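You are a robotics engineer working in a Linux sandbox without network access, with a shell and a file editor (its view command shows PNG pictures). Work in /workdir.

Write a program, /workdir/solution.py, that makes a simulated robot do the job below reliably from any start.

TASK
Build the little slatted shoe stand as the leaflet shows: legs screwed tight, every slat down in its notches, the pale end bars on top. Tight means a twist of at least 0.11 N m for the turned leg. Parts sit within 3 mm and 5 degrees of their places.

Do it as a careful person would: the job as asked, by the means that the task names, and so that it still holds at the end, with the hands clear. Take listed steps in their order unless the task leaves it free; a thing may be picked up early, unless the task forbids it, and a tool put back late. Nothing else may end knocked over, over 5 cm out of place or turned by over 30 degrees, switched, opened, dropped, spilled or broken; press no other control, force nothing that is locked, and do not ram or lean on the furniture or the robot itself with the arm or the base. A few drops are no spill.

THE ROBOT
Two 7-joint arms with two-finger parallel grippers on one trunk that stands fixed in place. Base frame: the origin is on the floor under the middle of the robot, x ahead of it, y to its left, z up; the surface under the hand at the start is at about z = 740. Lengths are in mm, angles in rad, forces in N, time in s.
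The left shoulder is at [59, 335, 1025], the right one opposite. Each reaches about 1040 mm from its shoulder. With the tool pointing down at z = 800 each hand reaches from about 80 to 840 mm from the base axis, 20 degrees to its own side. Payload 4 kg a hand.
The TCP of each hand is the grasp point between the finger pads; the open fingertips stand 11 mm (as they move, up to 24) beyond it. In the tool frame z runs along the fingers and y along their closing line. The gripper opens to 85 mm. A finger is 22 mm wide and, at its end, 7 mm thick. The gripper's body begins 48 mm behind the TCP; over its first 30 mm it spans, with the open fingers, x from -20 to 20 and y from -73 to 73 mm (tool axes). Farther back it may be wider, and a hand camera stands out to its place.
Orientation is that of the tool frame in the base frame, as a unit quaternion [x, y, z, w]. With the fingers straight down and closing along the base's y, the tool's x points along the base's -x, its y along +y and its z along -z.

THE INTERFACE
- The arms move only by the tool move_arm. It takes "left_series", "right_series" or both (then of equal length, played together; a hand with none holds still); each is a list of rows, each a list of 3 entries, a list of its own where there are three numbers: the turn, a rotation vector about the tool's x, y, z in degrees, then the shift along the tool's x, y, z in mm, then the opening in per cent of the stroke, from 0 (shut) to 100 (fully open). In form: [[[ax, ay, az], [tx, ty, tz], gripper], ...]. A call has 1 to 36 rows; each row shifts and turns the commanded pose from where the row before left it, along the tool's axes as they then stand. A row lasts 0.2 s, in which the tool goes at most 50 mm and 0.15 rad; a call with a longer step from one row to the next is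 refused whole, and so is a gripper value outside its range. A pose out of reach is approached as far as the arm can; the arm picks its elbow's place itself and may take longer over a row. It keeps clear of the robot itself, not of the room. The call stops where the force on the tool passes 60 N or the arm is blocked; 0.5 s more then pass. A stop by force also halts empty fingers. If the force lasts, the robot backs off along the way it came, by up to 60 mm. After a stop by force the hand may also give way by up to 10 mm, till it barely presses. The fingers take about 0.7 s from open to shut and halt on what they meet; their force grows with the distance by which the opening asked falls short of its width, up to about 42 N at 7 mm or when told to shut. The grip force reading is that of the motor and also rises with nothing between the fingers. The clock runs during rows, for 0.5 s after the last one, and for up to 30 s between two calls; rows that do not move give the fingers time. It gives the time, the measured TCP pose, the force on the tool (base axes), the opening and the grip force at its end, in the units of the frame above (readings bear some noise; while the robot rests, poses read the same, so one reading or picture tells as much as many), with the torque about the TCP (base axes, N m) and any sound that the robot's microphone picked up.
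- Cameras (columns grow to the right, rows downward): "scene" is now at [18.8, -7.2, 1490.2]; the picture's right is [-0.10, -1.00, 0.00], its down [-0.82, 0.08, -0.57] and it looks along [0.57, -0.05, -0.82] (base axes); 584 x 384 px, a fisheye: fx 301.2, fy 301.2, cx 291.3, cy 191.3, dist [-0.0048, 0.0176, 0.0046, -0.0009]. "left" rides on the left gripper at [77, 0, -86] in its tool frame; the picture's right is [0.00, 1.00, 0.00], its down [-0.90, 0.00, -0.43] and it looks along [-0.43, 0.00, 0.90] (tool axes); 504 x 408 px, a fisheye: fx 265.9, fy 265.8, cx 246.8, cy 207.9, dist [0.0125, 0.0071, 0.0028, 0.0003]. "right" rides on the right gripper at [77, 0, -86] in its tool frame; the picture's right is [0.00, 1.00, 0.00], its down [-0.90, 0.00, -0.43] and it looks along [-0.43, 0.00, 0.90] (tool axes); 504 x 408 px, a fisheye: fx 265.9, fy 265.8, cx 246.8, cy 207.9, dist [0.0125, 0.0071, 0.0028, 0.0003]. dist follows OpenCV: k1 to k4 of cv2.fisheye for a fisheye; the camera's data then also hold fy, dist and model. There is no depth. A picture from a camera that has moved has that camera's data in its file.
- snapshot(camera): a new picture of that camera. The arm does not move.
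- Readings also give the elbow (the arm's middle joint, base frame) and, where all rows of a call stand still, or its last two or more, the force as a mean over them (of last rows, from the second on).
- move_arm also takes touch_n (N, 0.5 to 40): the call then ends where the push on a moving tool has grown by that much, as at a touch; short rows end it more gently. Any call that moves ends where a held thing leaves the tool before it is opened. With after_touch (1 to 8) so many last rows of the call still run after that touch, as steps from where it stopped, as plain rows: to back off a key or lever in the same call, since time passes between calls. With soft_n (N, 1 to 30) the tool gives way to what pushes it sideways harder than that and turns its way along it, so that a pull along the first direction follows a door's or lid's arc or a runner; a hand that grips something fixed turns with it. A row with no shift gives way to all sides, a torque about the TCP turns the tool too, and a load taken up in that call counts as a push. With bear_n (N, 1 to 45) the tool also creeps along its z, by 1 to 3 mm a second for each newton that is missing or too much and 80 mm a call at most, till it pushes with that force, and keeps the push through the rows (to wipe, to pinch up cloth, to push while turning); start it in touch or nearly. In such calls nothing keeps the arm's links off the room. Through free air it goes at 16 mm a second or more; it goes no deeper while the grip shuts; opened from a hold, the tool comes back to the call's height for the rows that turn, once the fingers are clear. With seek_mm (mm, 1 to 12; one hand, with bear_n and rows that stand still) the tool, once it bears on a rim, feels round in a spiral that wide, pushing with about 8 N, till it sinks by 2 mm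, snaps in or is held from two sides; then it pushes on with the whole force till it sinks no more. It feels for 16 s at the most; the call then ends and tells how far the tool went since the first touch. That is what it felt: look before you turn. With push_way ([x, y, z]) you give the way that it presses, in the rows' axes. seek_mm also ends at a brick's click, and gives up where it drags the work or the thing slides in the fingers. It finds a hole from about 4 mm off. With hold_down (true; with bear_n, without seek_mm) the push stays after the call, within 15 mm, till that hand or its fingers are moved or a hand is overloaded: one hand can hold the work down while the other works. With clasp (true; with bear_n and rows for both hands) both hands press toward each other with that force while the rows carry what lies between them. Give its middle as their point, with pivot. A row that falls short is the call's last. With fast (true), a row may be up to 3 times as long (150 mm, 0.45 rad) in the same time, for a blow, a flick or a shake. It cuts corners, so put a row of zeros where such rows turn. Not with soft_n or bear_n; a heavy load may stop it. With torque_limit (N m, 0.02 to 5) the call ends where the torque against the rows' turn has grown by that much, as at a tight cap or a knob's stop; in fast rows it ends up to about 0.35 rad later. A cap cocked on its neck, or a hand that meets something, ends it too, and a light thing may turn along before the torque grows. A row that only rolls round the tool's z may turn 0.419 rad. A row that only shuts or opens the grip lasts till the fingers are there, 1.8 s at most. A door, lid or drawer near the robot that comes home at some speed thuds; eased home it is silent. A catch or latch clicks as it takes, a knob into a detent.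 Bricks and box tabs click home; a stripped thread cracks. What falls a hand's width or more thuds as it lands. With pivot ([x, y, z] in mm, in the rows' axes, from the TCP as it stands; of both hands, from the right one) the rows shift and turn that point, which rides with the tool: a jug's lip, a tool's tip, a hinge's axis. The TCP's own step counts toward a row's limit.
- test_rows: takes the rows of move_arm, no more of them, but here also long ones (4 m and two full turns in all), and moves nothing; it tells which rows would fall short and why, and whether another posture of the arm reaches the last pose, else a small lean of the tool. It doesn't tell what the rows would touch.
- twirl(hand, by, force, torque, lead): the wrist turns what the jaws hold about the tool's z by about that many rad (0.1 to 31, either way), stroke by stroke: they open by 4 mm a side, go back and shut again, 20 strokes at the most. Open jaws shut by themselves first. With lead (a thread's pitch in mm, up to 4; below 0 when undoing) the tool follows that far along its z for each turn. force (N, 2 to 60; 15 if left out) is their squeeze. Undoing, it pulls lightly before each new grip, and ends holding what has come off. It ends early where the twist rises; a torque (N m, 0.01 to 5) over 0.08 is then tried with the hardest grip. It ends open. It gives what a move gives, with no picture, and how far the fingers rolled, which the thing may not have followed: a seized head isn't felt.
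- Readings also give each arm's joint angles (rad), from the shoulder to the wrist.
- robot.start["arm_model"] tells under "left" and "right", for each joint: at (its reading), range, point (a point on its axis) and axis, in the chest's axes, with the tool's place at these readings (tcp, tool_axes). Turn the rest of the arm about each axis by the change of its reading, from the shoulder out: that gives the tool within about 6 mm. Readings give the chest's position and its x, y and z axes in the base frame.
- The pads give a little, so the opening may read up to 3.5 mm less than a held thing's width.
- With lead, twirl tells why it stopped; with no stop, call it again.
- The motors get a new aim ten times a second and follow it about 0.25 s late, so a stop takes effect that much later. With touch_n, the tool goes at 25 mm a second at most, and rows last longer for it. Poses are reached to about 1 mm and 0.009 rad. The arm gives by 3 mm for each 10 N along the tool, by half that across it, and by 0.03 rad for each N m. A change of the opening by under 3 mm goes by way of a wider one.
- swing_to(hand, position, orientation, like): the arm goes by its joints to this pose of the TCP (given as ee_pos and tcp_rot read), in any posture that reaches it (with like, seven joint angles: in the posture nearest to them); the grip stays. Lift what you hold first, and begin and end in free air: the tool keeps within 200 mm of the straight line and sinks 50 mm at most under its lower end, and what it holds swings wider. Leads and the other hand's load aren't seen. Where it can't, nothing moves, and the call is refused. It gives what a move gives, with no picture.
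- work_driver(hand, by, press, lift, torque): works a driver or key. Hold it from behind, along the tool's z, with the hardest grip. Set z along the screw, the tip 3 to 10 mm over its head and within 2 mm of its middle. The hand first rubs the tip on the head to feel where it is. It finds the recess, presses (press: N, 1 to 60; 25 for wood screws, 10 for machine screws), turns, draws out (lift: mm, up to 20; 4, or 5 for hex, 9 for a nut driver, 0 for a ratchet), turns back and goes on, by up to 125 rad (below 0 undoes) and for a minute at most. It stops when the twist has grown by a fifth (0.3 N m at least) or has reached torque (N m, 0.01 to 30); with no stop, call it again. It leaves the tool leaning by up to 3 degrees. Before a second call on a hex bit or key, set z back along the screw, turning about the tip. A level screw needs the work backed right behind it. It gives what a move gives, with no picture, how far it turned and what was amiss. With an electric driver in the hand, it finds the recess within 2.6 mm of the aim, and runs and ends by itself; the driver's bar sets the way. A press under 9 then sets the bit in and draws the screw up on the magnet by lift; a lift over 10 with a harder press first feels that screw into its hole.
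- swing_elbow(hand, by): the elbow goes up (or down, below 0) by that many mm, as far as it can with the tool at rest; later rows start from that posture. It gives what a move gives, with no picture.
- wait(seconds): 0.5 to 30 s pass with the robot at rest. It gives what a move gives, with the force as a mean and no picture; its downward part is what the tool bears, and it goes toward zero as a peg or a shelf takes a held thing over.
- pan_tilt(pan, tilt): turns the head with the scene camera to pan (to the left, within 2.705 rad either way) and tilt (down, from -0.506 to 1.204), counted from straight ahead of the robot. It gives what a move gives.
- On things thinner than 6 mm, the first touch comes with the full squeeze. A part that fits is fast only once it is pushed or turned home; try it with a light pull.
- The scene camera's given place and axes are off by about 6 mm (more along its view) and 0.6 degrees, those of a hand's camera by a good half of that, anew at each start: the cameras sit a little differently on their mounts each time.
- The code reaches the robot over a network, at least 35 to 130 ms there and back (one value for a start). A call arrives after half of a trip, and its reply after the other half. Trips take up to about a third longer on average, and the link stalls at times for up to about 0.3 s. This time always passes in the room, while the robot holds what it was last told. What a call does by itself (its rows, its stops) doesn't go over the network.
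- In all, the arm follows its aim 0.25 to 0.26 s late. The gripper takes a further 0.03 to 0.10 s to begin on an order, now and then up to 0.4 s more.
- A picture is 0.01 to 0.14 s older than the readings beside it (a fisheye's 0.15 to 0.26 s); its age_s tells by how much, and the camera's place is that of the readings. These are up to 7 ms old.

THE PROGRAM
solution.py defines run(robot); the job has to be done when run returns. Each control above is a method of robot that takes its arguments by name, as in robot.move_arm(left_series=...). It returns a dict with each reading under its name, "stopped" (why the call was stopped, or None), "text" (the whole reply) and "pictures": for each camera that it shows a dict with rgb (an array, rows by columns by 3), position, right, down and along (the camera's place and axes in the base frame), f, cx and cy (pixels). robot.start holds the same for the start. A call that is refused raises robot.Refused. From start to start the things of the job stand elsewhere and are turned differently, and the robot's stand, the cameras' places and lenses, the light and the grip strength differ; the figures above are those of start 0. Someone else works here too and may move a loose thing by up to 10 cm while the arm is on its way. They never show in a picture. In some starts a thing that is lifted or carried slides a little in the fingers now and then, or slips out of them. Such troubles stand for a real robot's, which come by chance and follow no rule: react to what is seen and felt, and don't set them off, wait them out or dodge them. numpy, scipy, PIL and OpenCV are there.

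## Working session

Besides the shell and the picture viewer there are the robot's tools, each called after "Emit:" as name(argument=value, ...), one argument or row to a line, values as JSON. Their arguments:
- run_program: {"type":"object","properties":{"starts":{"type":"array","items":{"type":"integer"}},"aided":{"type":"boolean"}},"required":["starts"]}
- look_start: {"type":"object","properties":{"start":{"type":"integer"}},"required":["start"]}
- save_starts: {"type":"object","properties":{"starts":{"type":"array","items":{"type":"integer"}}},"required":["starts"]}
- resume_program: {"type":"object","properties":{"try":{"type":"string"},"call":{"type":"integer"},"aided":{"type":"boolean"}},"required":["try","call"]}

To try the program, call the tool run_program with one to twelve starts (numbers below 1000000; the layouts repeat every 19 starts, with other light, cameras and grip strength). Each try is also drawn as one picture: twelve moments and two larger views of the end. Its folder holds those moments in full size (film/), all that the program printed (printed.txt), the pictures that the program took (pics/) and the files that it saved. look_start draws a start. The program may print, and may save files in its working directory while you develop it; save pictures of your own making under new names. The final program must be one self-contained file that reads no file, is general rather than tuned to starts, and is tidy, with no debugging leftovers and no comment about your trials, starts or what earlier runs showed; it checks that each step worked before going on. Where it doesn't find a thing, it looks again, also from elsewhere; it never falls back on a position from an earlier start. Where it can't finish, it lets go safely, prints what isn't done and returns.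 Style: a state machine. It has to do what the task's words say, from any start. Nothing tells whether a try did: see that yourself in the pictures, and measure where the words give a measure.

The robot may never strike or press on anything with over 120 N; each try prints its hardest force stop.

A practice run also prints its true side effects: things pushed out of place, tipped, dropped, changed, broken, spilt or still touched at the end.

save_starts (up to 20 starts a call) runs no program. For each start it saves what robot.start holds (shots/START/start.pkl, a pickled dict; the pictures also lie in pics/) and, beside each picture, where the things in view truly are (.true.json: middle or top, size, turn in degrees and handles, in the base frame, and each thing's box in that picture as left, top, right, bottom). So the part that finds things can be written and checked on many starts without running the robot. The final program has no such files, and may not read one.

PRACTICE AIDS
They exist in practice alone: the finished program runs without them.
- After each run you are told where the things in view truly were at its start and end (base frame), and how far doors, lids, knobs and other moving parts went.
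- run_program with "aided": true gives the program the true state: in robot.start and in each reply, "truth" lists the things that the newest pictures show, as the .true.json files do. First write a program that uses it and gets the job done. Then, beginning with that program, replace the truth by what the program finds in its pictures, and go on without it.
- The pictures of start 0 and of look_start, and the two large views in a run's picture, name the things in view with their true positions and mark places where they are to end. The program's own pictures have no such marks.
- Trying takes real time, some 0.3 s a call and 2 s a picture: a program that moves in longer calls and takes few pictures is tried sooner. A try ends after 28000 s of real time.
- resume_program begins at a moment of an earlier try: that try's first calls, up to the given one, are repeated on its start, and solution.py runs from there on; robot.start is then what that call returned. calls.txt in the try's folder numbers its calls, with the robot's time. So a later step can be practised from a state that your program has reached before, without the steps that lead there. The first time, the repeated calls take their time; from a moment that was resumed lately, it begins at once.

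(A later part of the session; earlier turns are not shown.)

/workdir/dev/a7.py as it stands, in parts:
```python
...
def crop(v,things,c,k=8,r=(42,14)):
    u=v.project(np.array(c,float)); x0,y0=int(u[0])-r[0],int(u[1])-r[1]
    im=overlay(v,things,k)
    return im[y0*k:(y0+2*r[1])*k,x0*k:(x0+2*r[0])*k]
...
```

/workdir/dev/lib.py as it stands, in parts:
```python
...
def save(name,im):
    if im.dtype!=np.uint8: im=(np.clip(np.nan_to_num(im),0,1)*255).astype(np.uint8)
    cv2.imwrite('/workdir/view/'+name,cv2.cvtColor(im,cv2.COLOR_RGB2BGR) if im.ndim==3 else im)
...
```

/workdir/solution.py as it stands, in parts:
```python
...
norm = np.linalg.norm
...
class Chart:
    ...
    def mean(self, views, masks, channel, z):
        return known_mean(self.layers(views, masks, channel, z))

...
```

View /workdir/runs/031_start311/film.png

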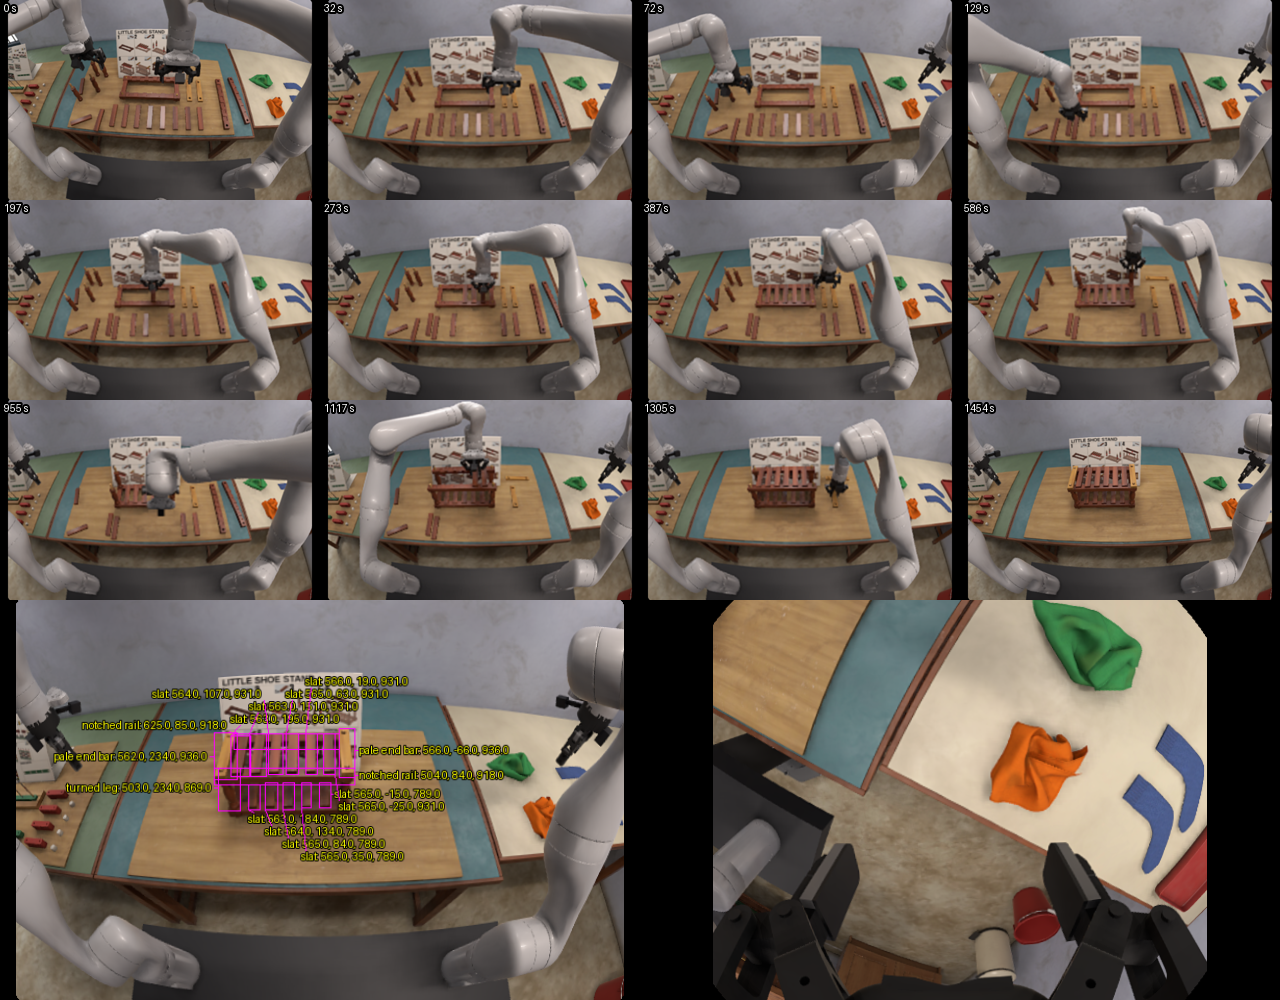

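```bash
cd /workdir && for s in $(seq 300 311); do echo "== $s $(md5sum < runs/031_start$s/solution.py | cut -c1-8)"; grep -v -E " is in$|loose:" runs/031_start$s/printed.txt; done; grep -n -i -E "truth|open\(|pickle|imwrite|np\.save|np\.load|start [0-9]" solution.py | head
```

```text
== 300 bd499611
[   344 s] the end bar is set down to be taken anew
[   497 s] the leg is set down to be taken anew
[  1359 s] the shoe stand is built
== 301 bd499611
[   338 s] the slat is set down to be taken anew
[   367 s] the end bar is set down to be taken anew
[   367 s] drawing the frame by [-36.  12.] mm
[   393 s] drawing the frame by [-4.  4.] mm
[   553 s] the leg is set down to be taken anew
[   853 s] the leg is set down to be taken anew
[  1476 s] the shoe stand is built
== 302 bd499611
[   458 s] the end bar is set down to be taken anew
[   458 s] drawing the frame by [-24. -12.] mm
[   623 s] the leg is set down to be taken anew
[   782 s] the leg is set down to be taken anew
[   923 s] the leg is set down to be taken anew
[   951 s] insert: the leg has slid too far in the fingers
[   963 s] the leg is set down to be taken anew
[  1211 s] look: the rail isn't where it was
[  1290 s] the rail is set down to be taken anew
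[  1367 s] grasp: the slat slipped out of the left hand
[  1753 s] the shoe stand is built
== 303 bd499611
[   343 s] the end bar is set down to be taken anew
[   488 s] the leg is set down to be taken anew
[   771 s] the leg is set down to be taken anew
[   980 s] no rail can be brought to its place
[  1434 s] the shoe stand is built
== 304 bd499611
[   351 s] the end bar is set down to be taken anew
[   499 s] the leg is set down to be taken anew
[   778 s] the leg is set down to be taken anew
[  1242 s] the slat is set down to be taken anew
[  1400 s] the shoe stand is built
== 305 bd499611
[   135 s] grasp: the fingers met something on the way down
[   454 s] the end bar is set down to be taken anew
[  1273 s] drawing one slat into the open
[  1564 s] the shoe stand is built
== 306 bd499611
[   167 s] grasp: the fingers shut at 0 mm, not at 26 mm
[   416 s] the end bar is set down to be taken anew
[   571 s] the leg is set down to be taken anew
[   863 s] the leg is set down to be taken anew
[  1493 s] the shoe stand is built
== 307 bd499611
[   362 s] the end bar is set down to be taken anew
[   508 s] the leg is set down to be taken anew
[  1422 s] the shoe stand is built
== 308 bd499611
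[   359 s] the end bar is set down to be taken anew
[  1358 s] the shoe stand is built
== 309 bd499611
[   208 s] insert: the slat slipped out of the left hand
[   406 s] the slat is set down to be taken anew
[   570 s] the end bar is set down to be taken anew
[   725 s] the leg is set down to be taken anew
[  1655 s] the shoe stand is built
== 310 bd499611
[   332 s] the end bar is set down to be taken anew
[   479 s] the leg is set down to be taken anew
[  1049 s] verify: upper slat 1 doesn't sit in its place
[  1360 s] the shoe stand is built
== 311 bd499611
[   129 s] grasp: the fingers met something on the way down
[   408 s] the end bar is set down to be taken anew
[   556 s] the leg is set down to be taken anew
[  1336 s] grasp: the end bar slipped out of the right hand
[  1454 s] the shoe stand is built
```

View /workdir/runs/031_start301/film.png

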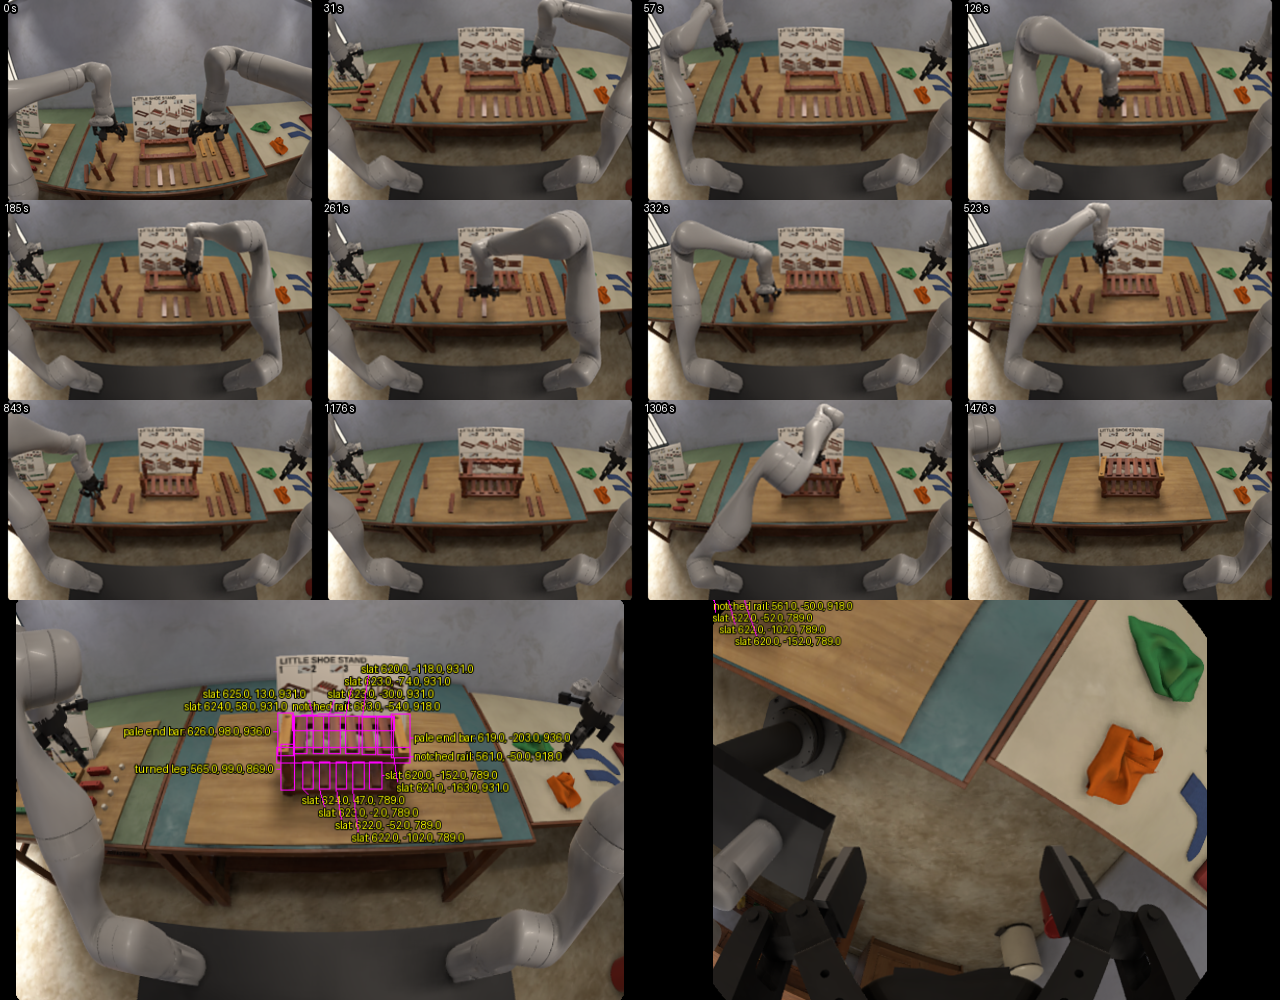

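View /workdir/runs/031_start302/film.png

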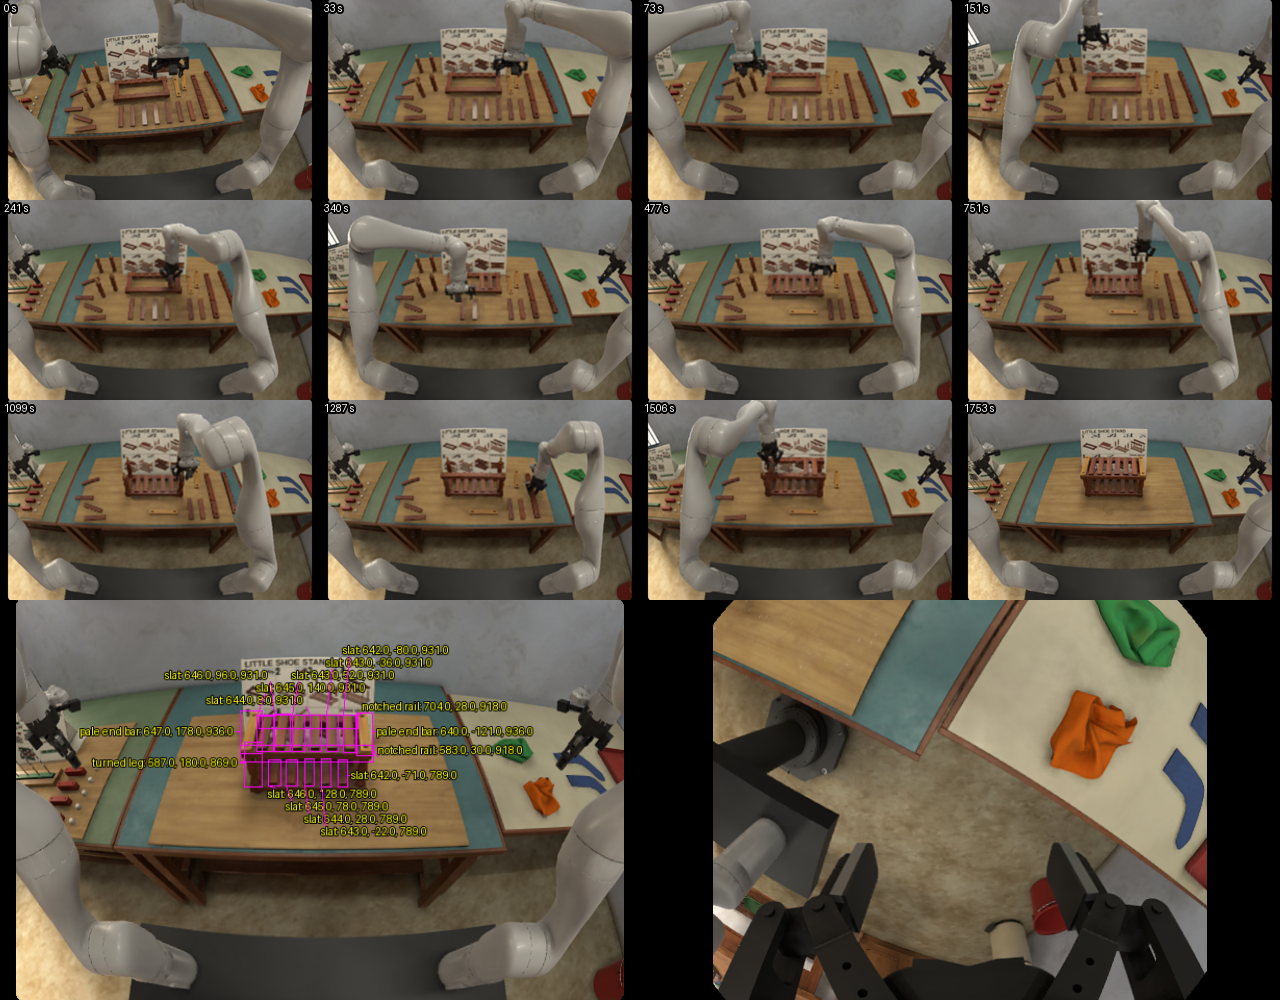

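```bash
cd /workdir && ls runs/031_start300/film; python3 - <<'E'
from PIL import Image
ss=[300,303,304,305,306,307,308,309,310]
for k in range(3):
    W=Image.new('RGB',(1280,3*520))
    for i,s in enumerate(ss[3*k:3*k+3]):
        im=Image.open(f'runs/031_start{s}/film.png').convert('RGB').crop((0,630,640,890)).resize((1280,520),Image.LANCZOS)
        W.paste(im,(0,520*i))
    W.save(f'/tmp/ends_{k}.png')
E
```

```text
00_0s.png
01_19s.png
02_59s.png
03_85s.png
04_169s.png
05_217s.png
06_307s.png
07_442s.png
08_720s.png
09_957s.png
10_1252s.png
11_1359s.png
```

View /tmp/ends_0.png

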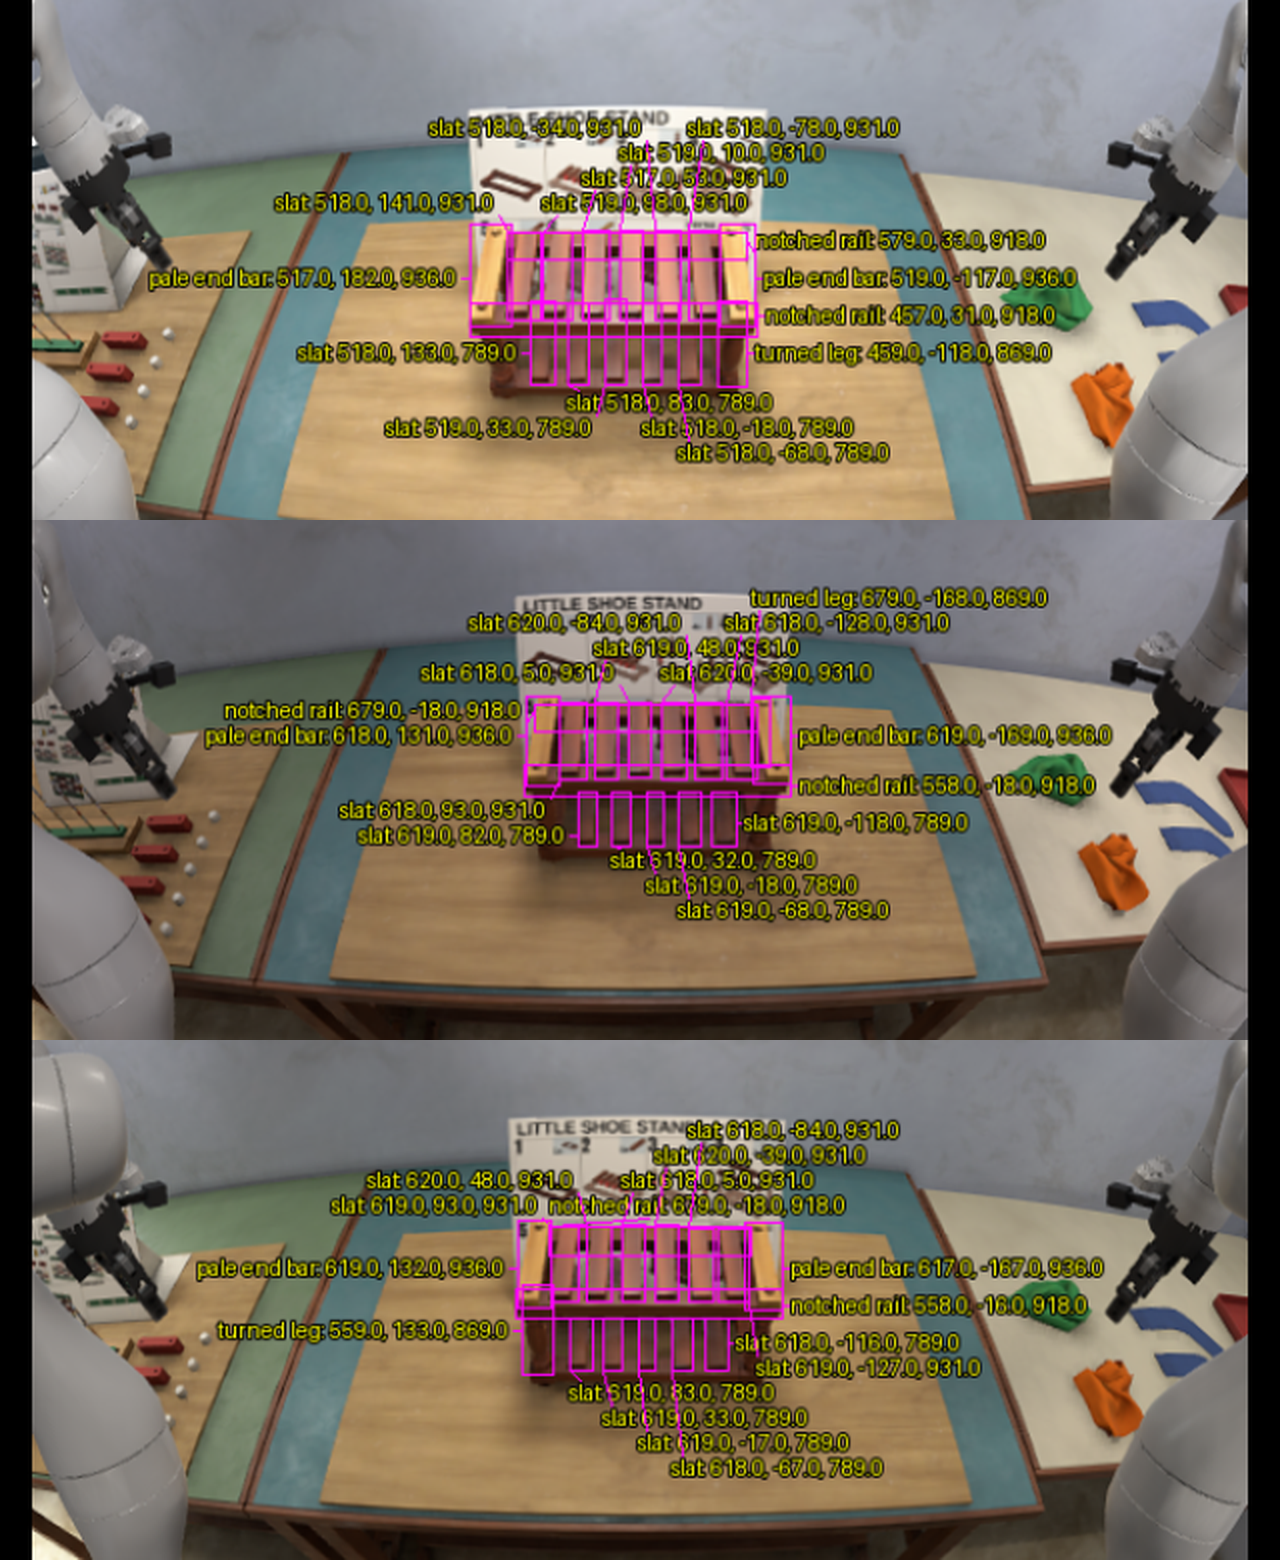

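View /tmp/ends_1.png

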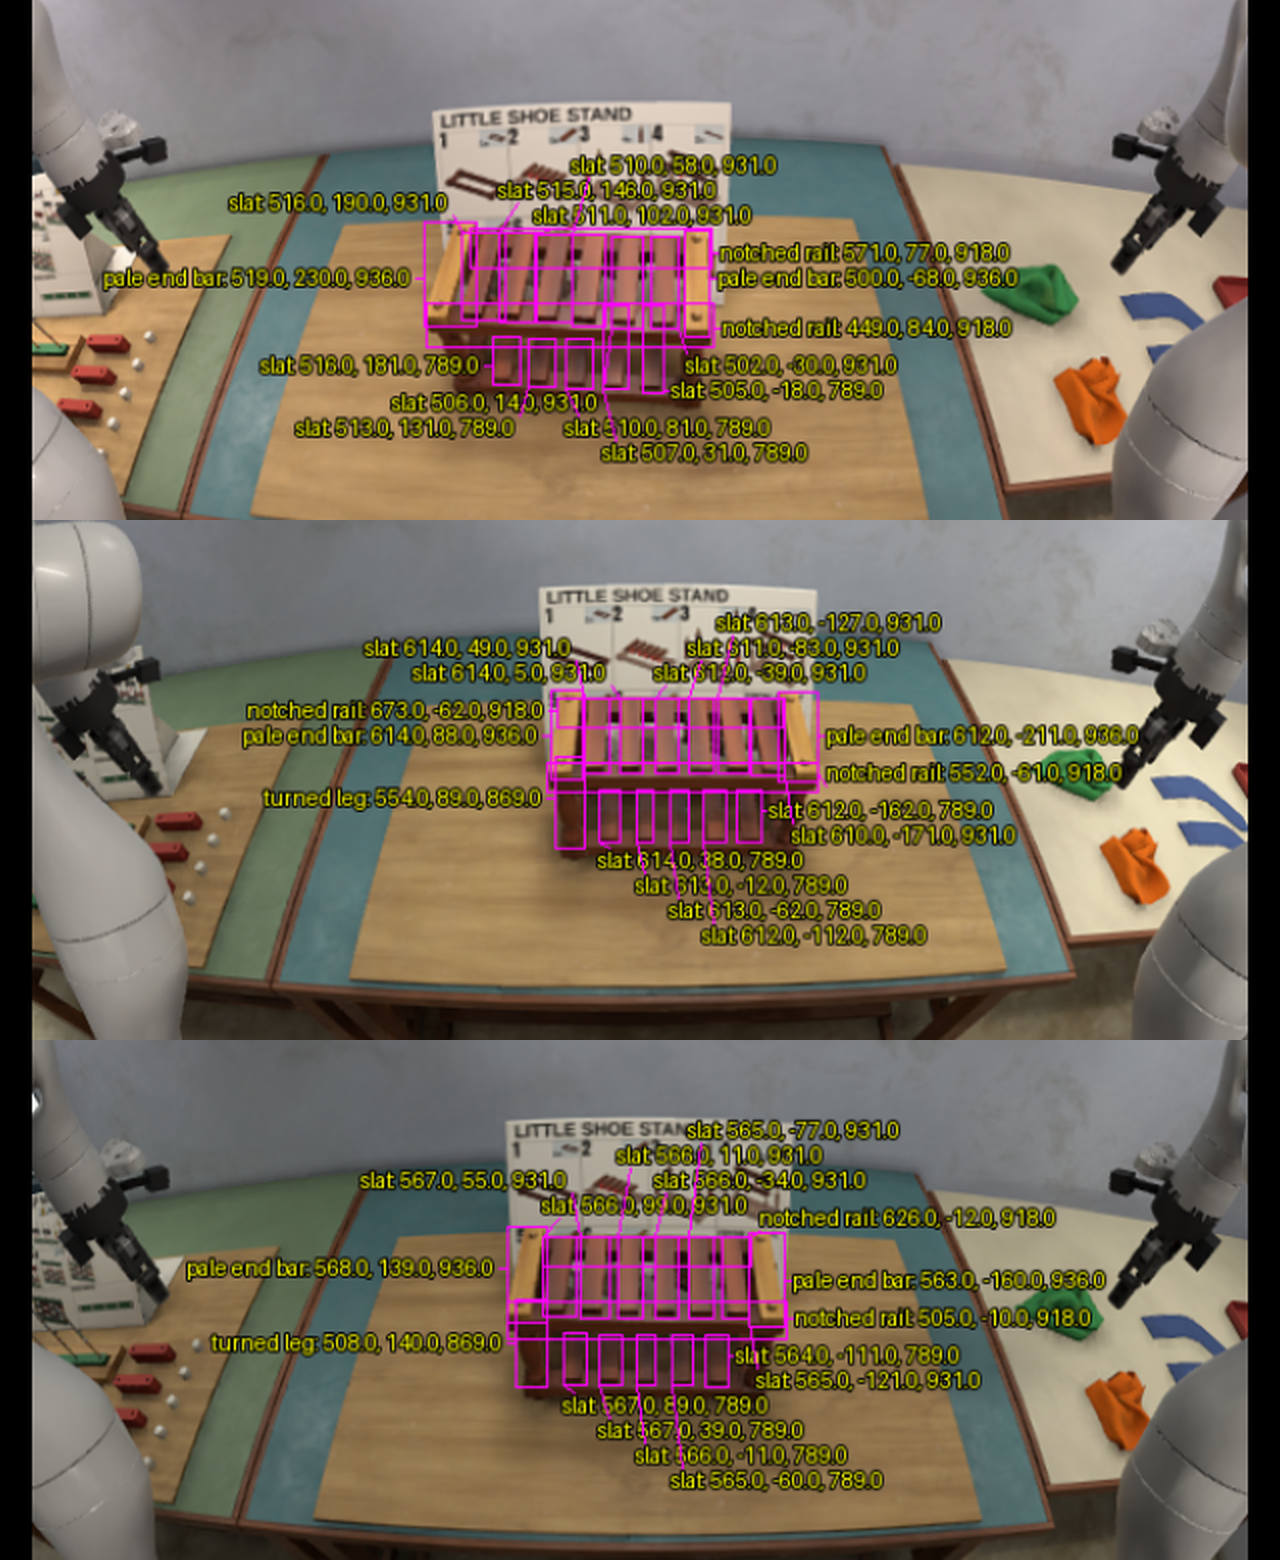

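View /tmp/ends_2.png

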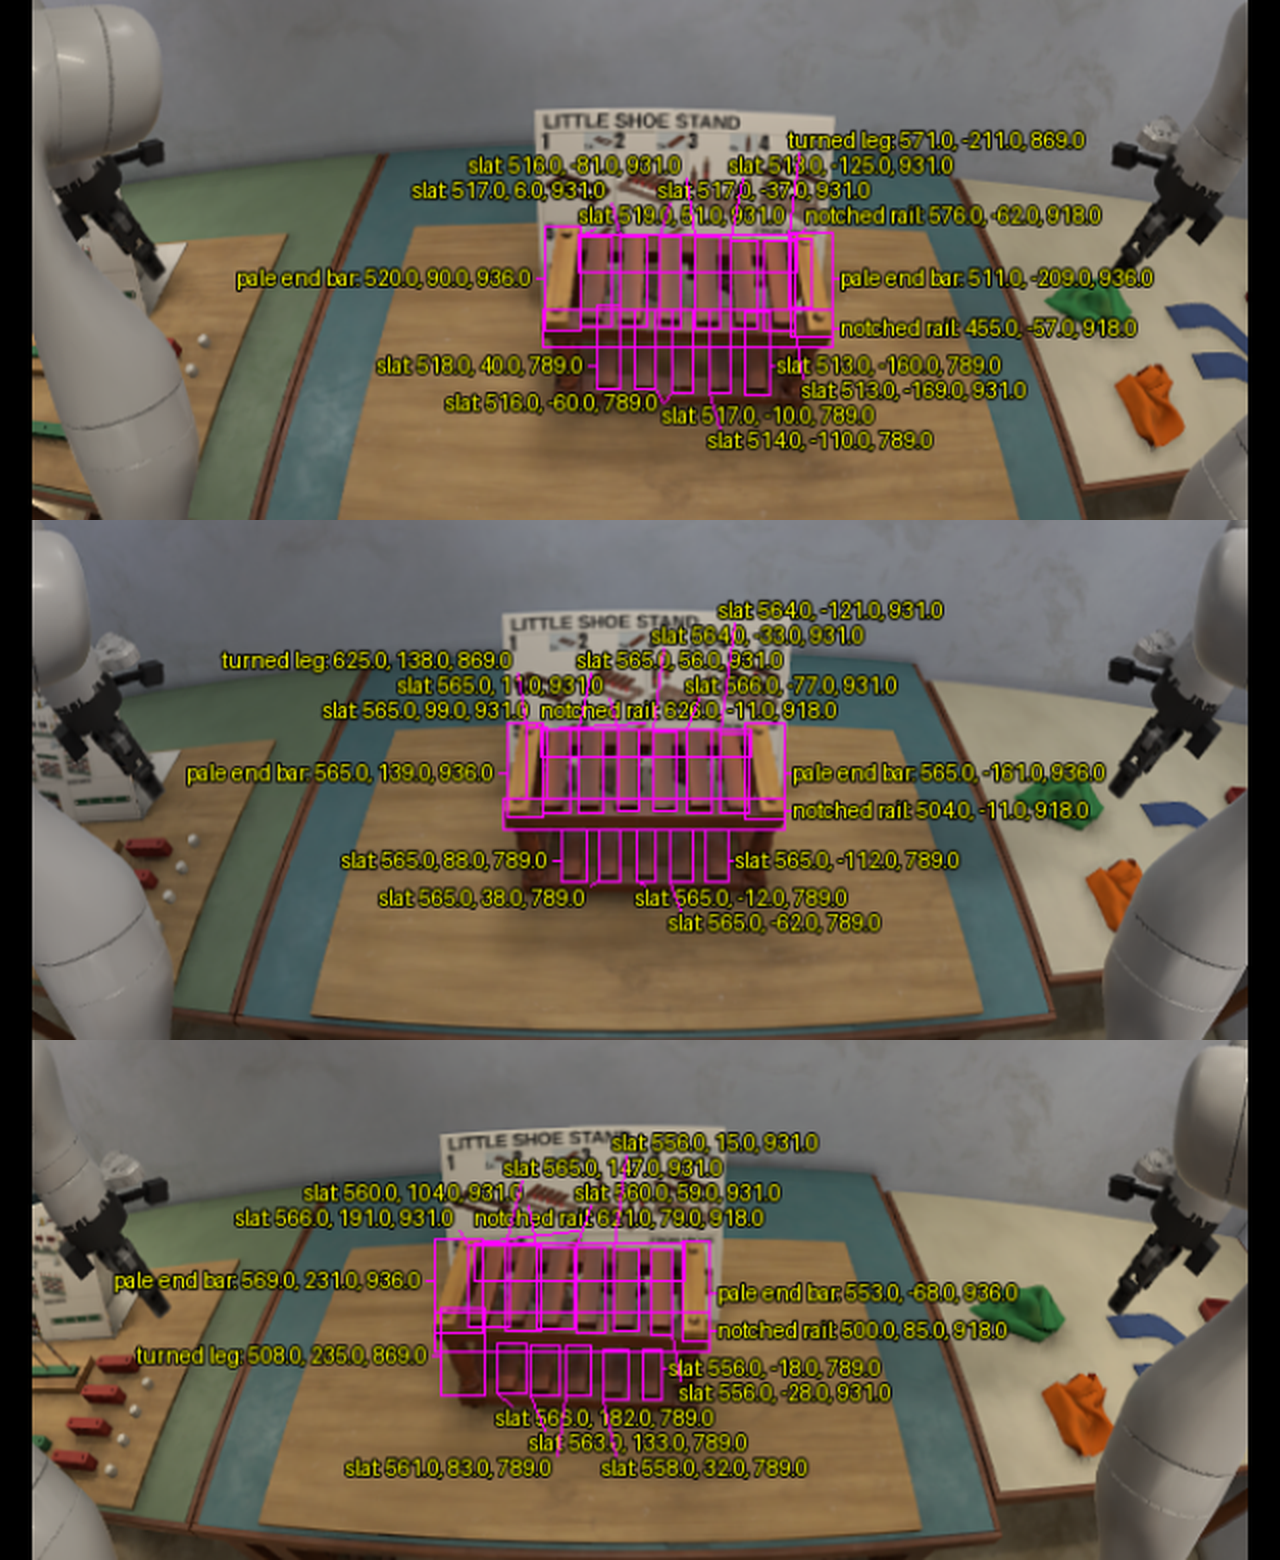

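```bash
cd /workdir && python3 - <<'E'
import numpy as np
# true end positions as labelled: lower slats, upper slats, bars (all by rising y), rails (near, far)
D={
300:([(518,-68),(518,-18),(519,33),(518,83),(518,133)],[(518,-78),(518,-34),(519,10),(517,53),(519,98),(518,141)],[(519,-117),(517,182)],[(457,31),(579,33)]),
301:([(620,-152),(622,-102),(622,-52),(623,-2),(624,47)],[(621,-163),(620,-118),(623,-74),(623,-30),(625,13),(624,58)],[(619,-203),(626,98)],[(561,-50),(683,-54)]),
302:([(642,-71),(643,-22),(644,28),(645,78),(646,128)],[(642,-80),(643,-36),(644,8),(645,52),(646,96),(645,140)],[(640,-121),(647,178)],[(583,30),(704,28)]),
303:([(619,-118),(619,-68),(619,-18),(619,32),(619,82)],[(618,-128),(620,-84),(620,-39),(618,5),(619,48),(618,93)],[(619,-169),(618,131)],[(558,-18),(679,-18)]),
304:([(618,-116),(618,-67),(619,-17),(619,33),(619,83)],[(619,-127),(618,-84),(620,-39),(618,5),(620,48),(619,93)],[(617,-167),(619,132)],[(558,-16),(679,-18)]),
305:([(505,-18),(507,31),(510,81),(513,131),(516,181)],[(502,-30),(506,14),(510,58),(511,102),(515,146),(516,190)],[(500,-68),(519,230)],[(449,84),(571,77)]),
306:([(612,-162),(612,-112),(613,-62),(613,-12),(614,38)],[(610,-171),(613,-127),(611,-83),(612,-39),(614,5),(614,49)],[(612,-211),(614,88)],[(552,-61),(673,-62)]),
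307:([(564,-111),(565,-60),(566,-11),(567,39),(567,89)],[(565,-121),(565,-77),(566,-34),(566,11),(567,55),(566,99)],[(563,-160),(568,139)],[(505,-10),(626,-12)]),
308:([(513,-160),(514,-110),(516,-60),(517,-10),(518,40)],[(513,-169),(513,-125),(516,-81),(517,-37),(517,6),(519,51)],[(511,-209),(520,90)],[(455,-57),(576,-62)]),
309:([(565,-112),(565,-62),(565,-12),(565,38),(565,88)],[(564,-121),(566,-77),(564,-33),(565,11),(565,56),(565,99)],[(565,-161),(565,139)],[(504,-11),(626,-11)]),
310:([(556,-18),(558,32),(561,83),(563,133),(566,182)],[(556,-28),(556,15),(560,59),(560,104),(565,147),(566,191)],[(553,-68),(569,231)],[(500,85),(621,79)]),
311:([(565,-15),(565,35),(565,84),(564,134),(563,184)],[(565,-25),(566,19),(565,63),(564,107),(563,151),(563,195)],[(566,-66),(562,234)],[(504,84),(625,85)]),
}
M=np.array([(0,y) for y in(-100,-50,0,50,100)]+[(0,y) for y in(-110,-66,-22,22,66,110)]+[(0,-150),(0,150),(-60,0),(60,0)],float)
for s,g in D.items():
    P=np.array(sum(g,[]),float); c=P.mean(0); Q=P-c
    a=np.arctan2((M[:,0]*Q[:,1]-M[:,1]*Q[:,0]).sum(),(M*Q).sum())
    R=np.array([[np.cos(a),-np.sin(a)],[np.sin(a),np.cos(a)]])
    e=np.linalg.norm(Q-M@R.T,axis=1)
    print(s,'stand yaw %.1f deg, largest offset %.1f mm'%(np.degrees(a),e.max()))
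E
md5sum solution.py
```

```text
300 stand yaw 0.2 deg, largest offset 1.5 mm
301 stand yaw -1.2 deg, largest offset 1.7 mm
302 stand yaw -1.1 deg, largest offset 1.5 mm
303 stand yaw 0.1 deg, largest offset 1.5 mm
304 stand yaw -0.3 deg, largest offset 1.5 mm
305 stand yaw -3.5 deg, largest offset 1.7 mm
306 stand yaw -0.6 deg, largest offset 1.5 mm
307 stand yaw -0.8 deg, largest offset 1.2 mm
308 stand yaw -1.7 deg, largest offset 1.1 mm
309 stand yaw -0.0 deg, largest offset 1.3 mm
310 stand yaw -2.9 deg, largest offset 1.8 mm
311 stand yaw 0.7 deg, largest offset 1.0 mm
bd49961167fdff05e6105e8ee61f3fa7  solution.py
```

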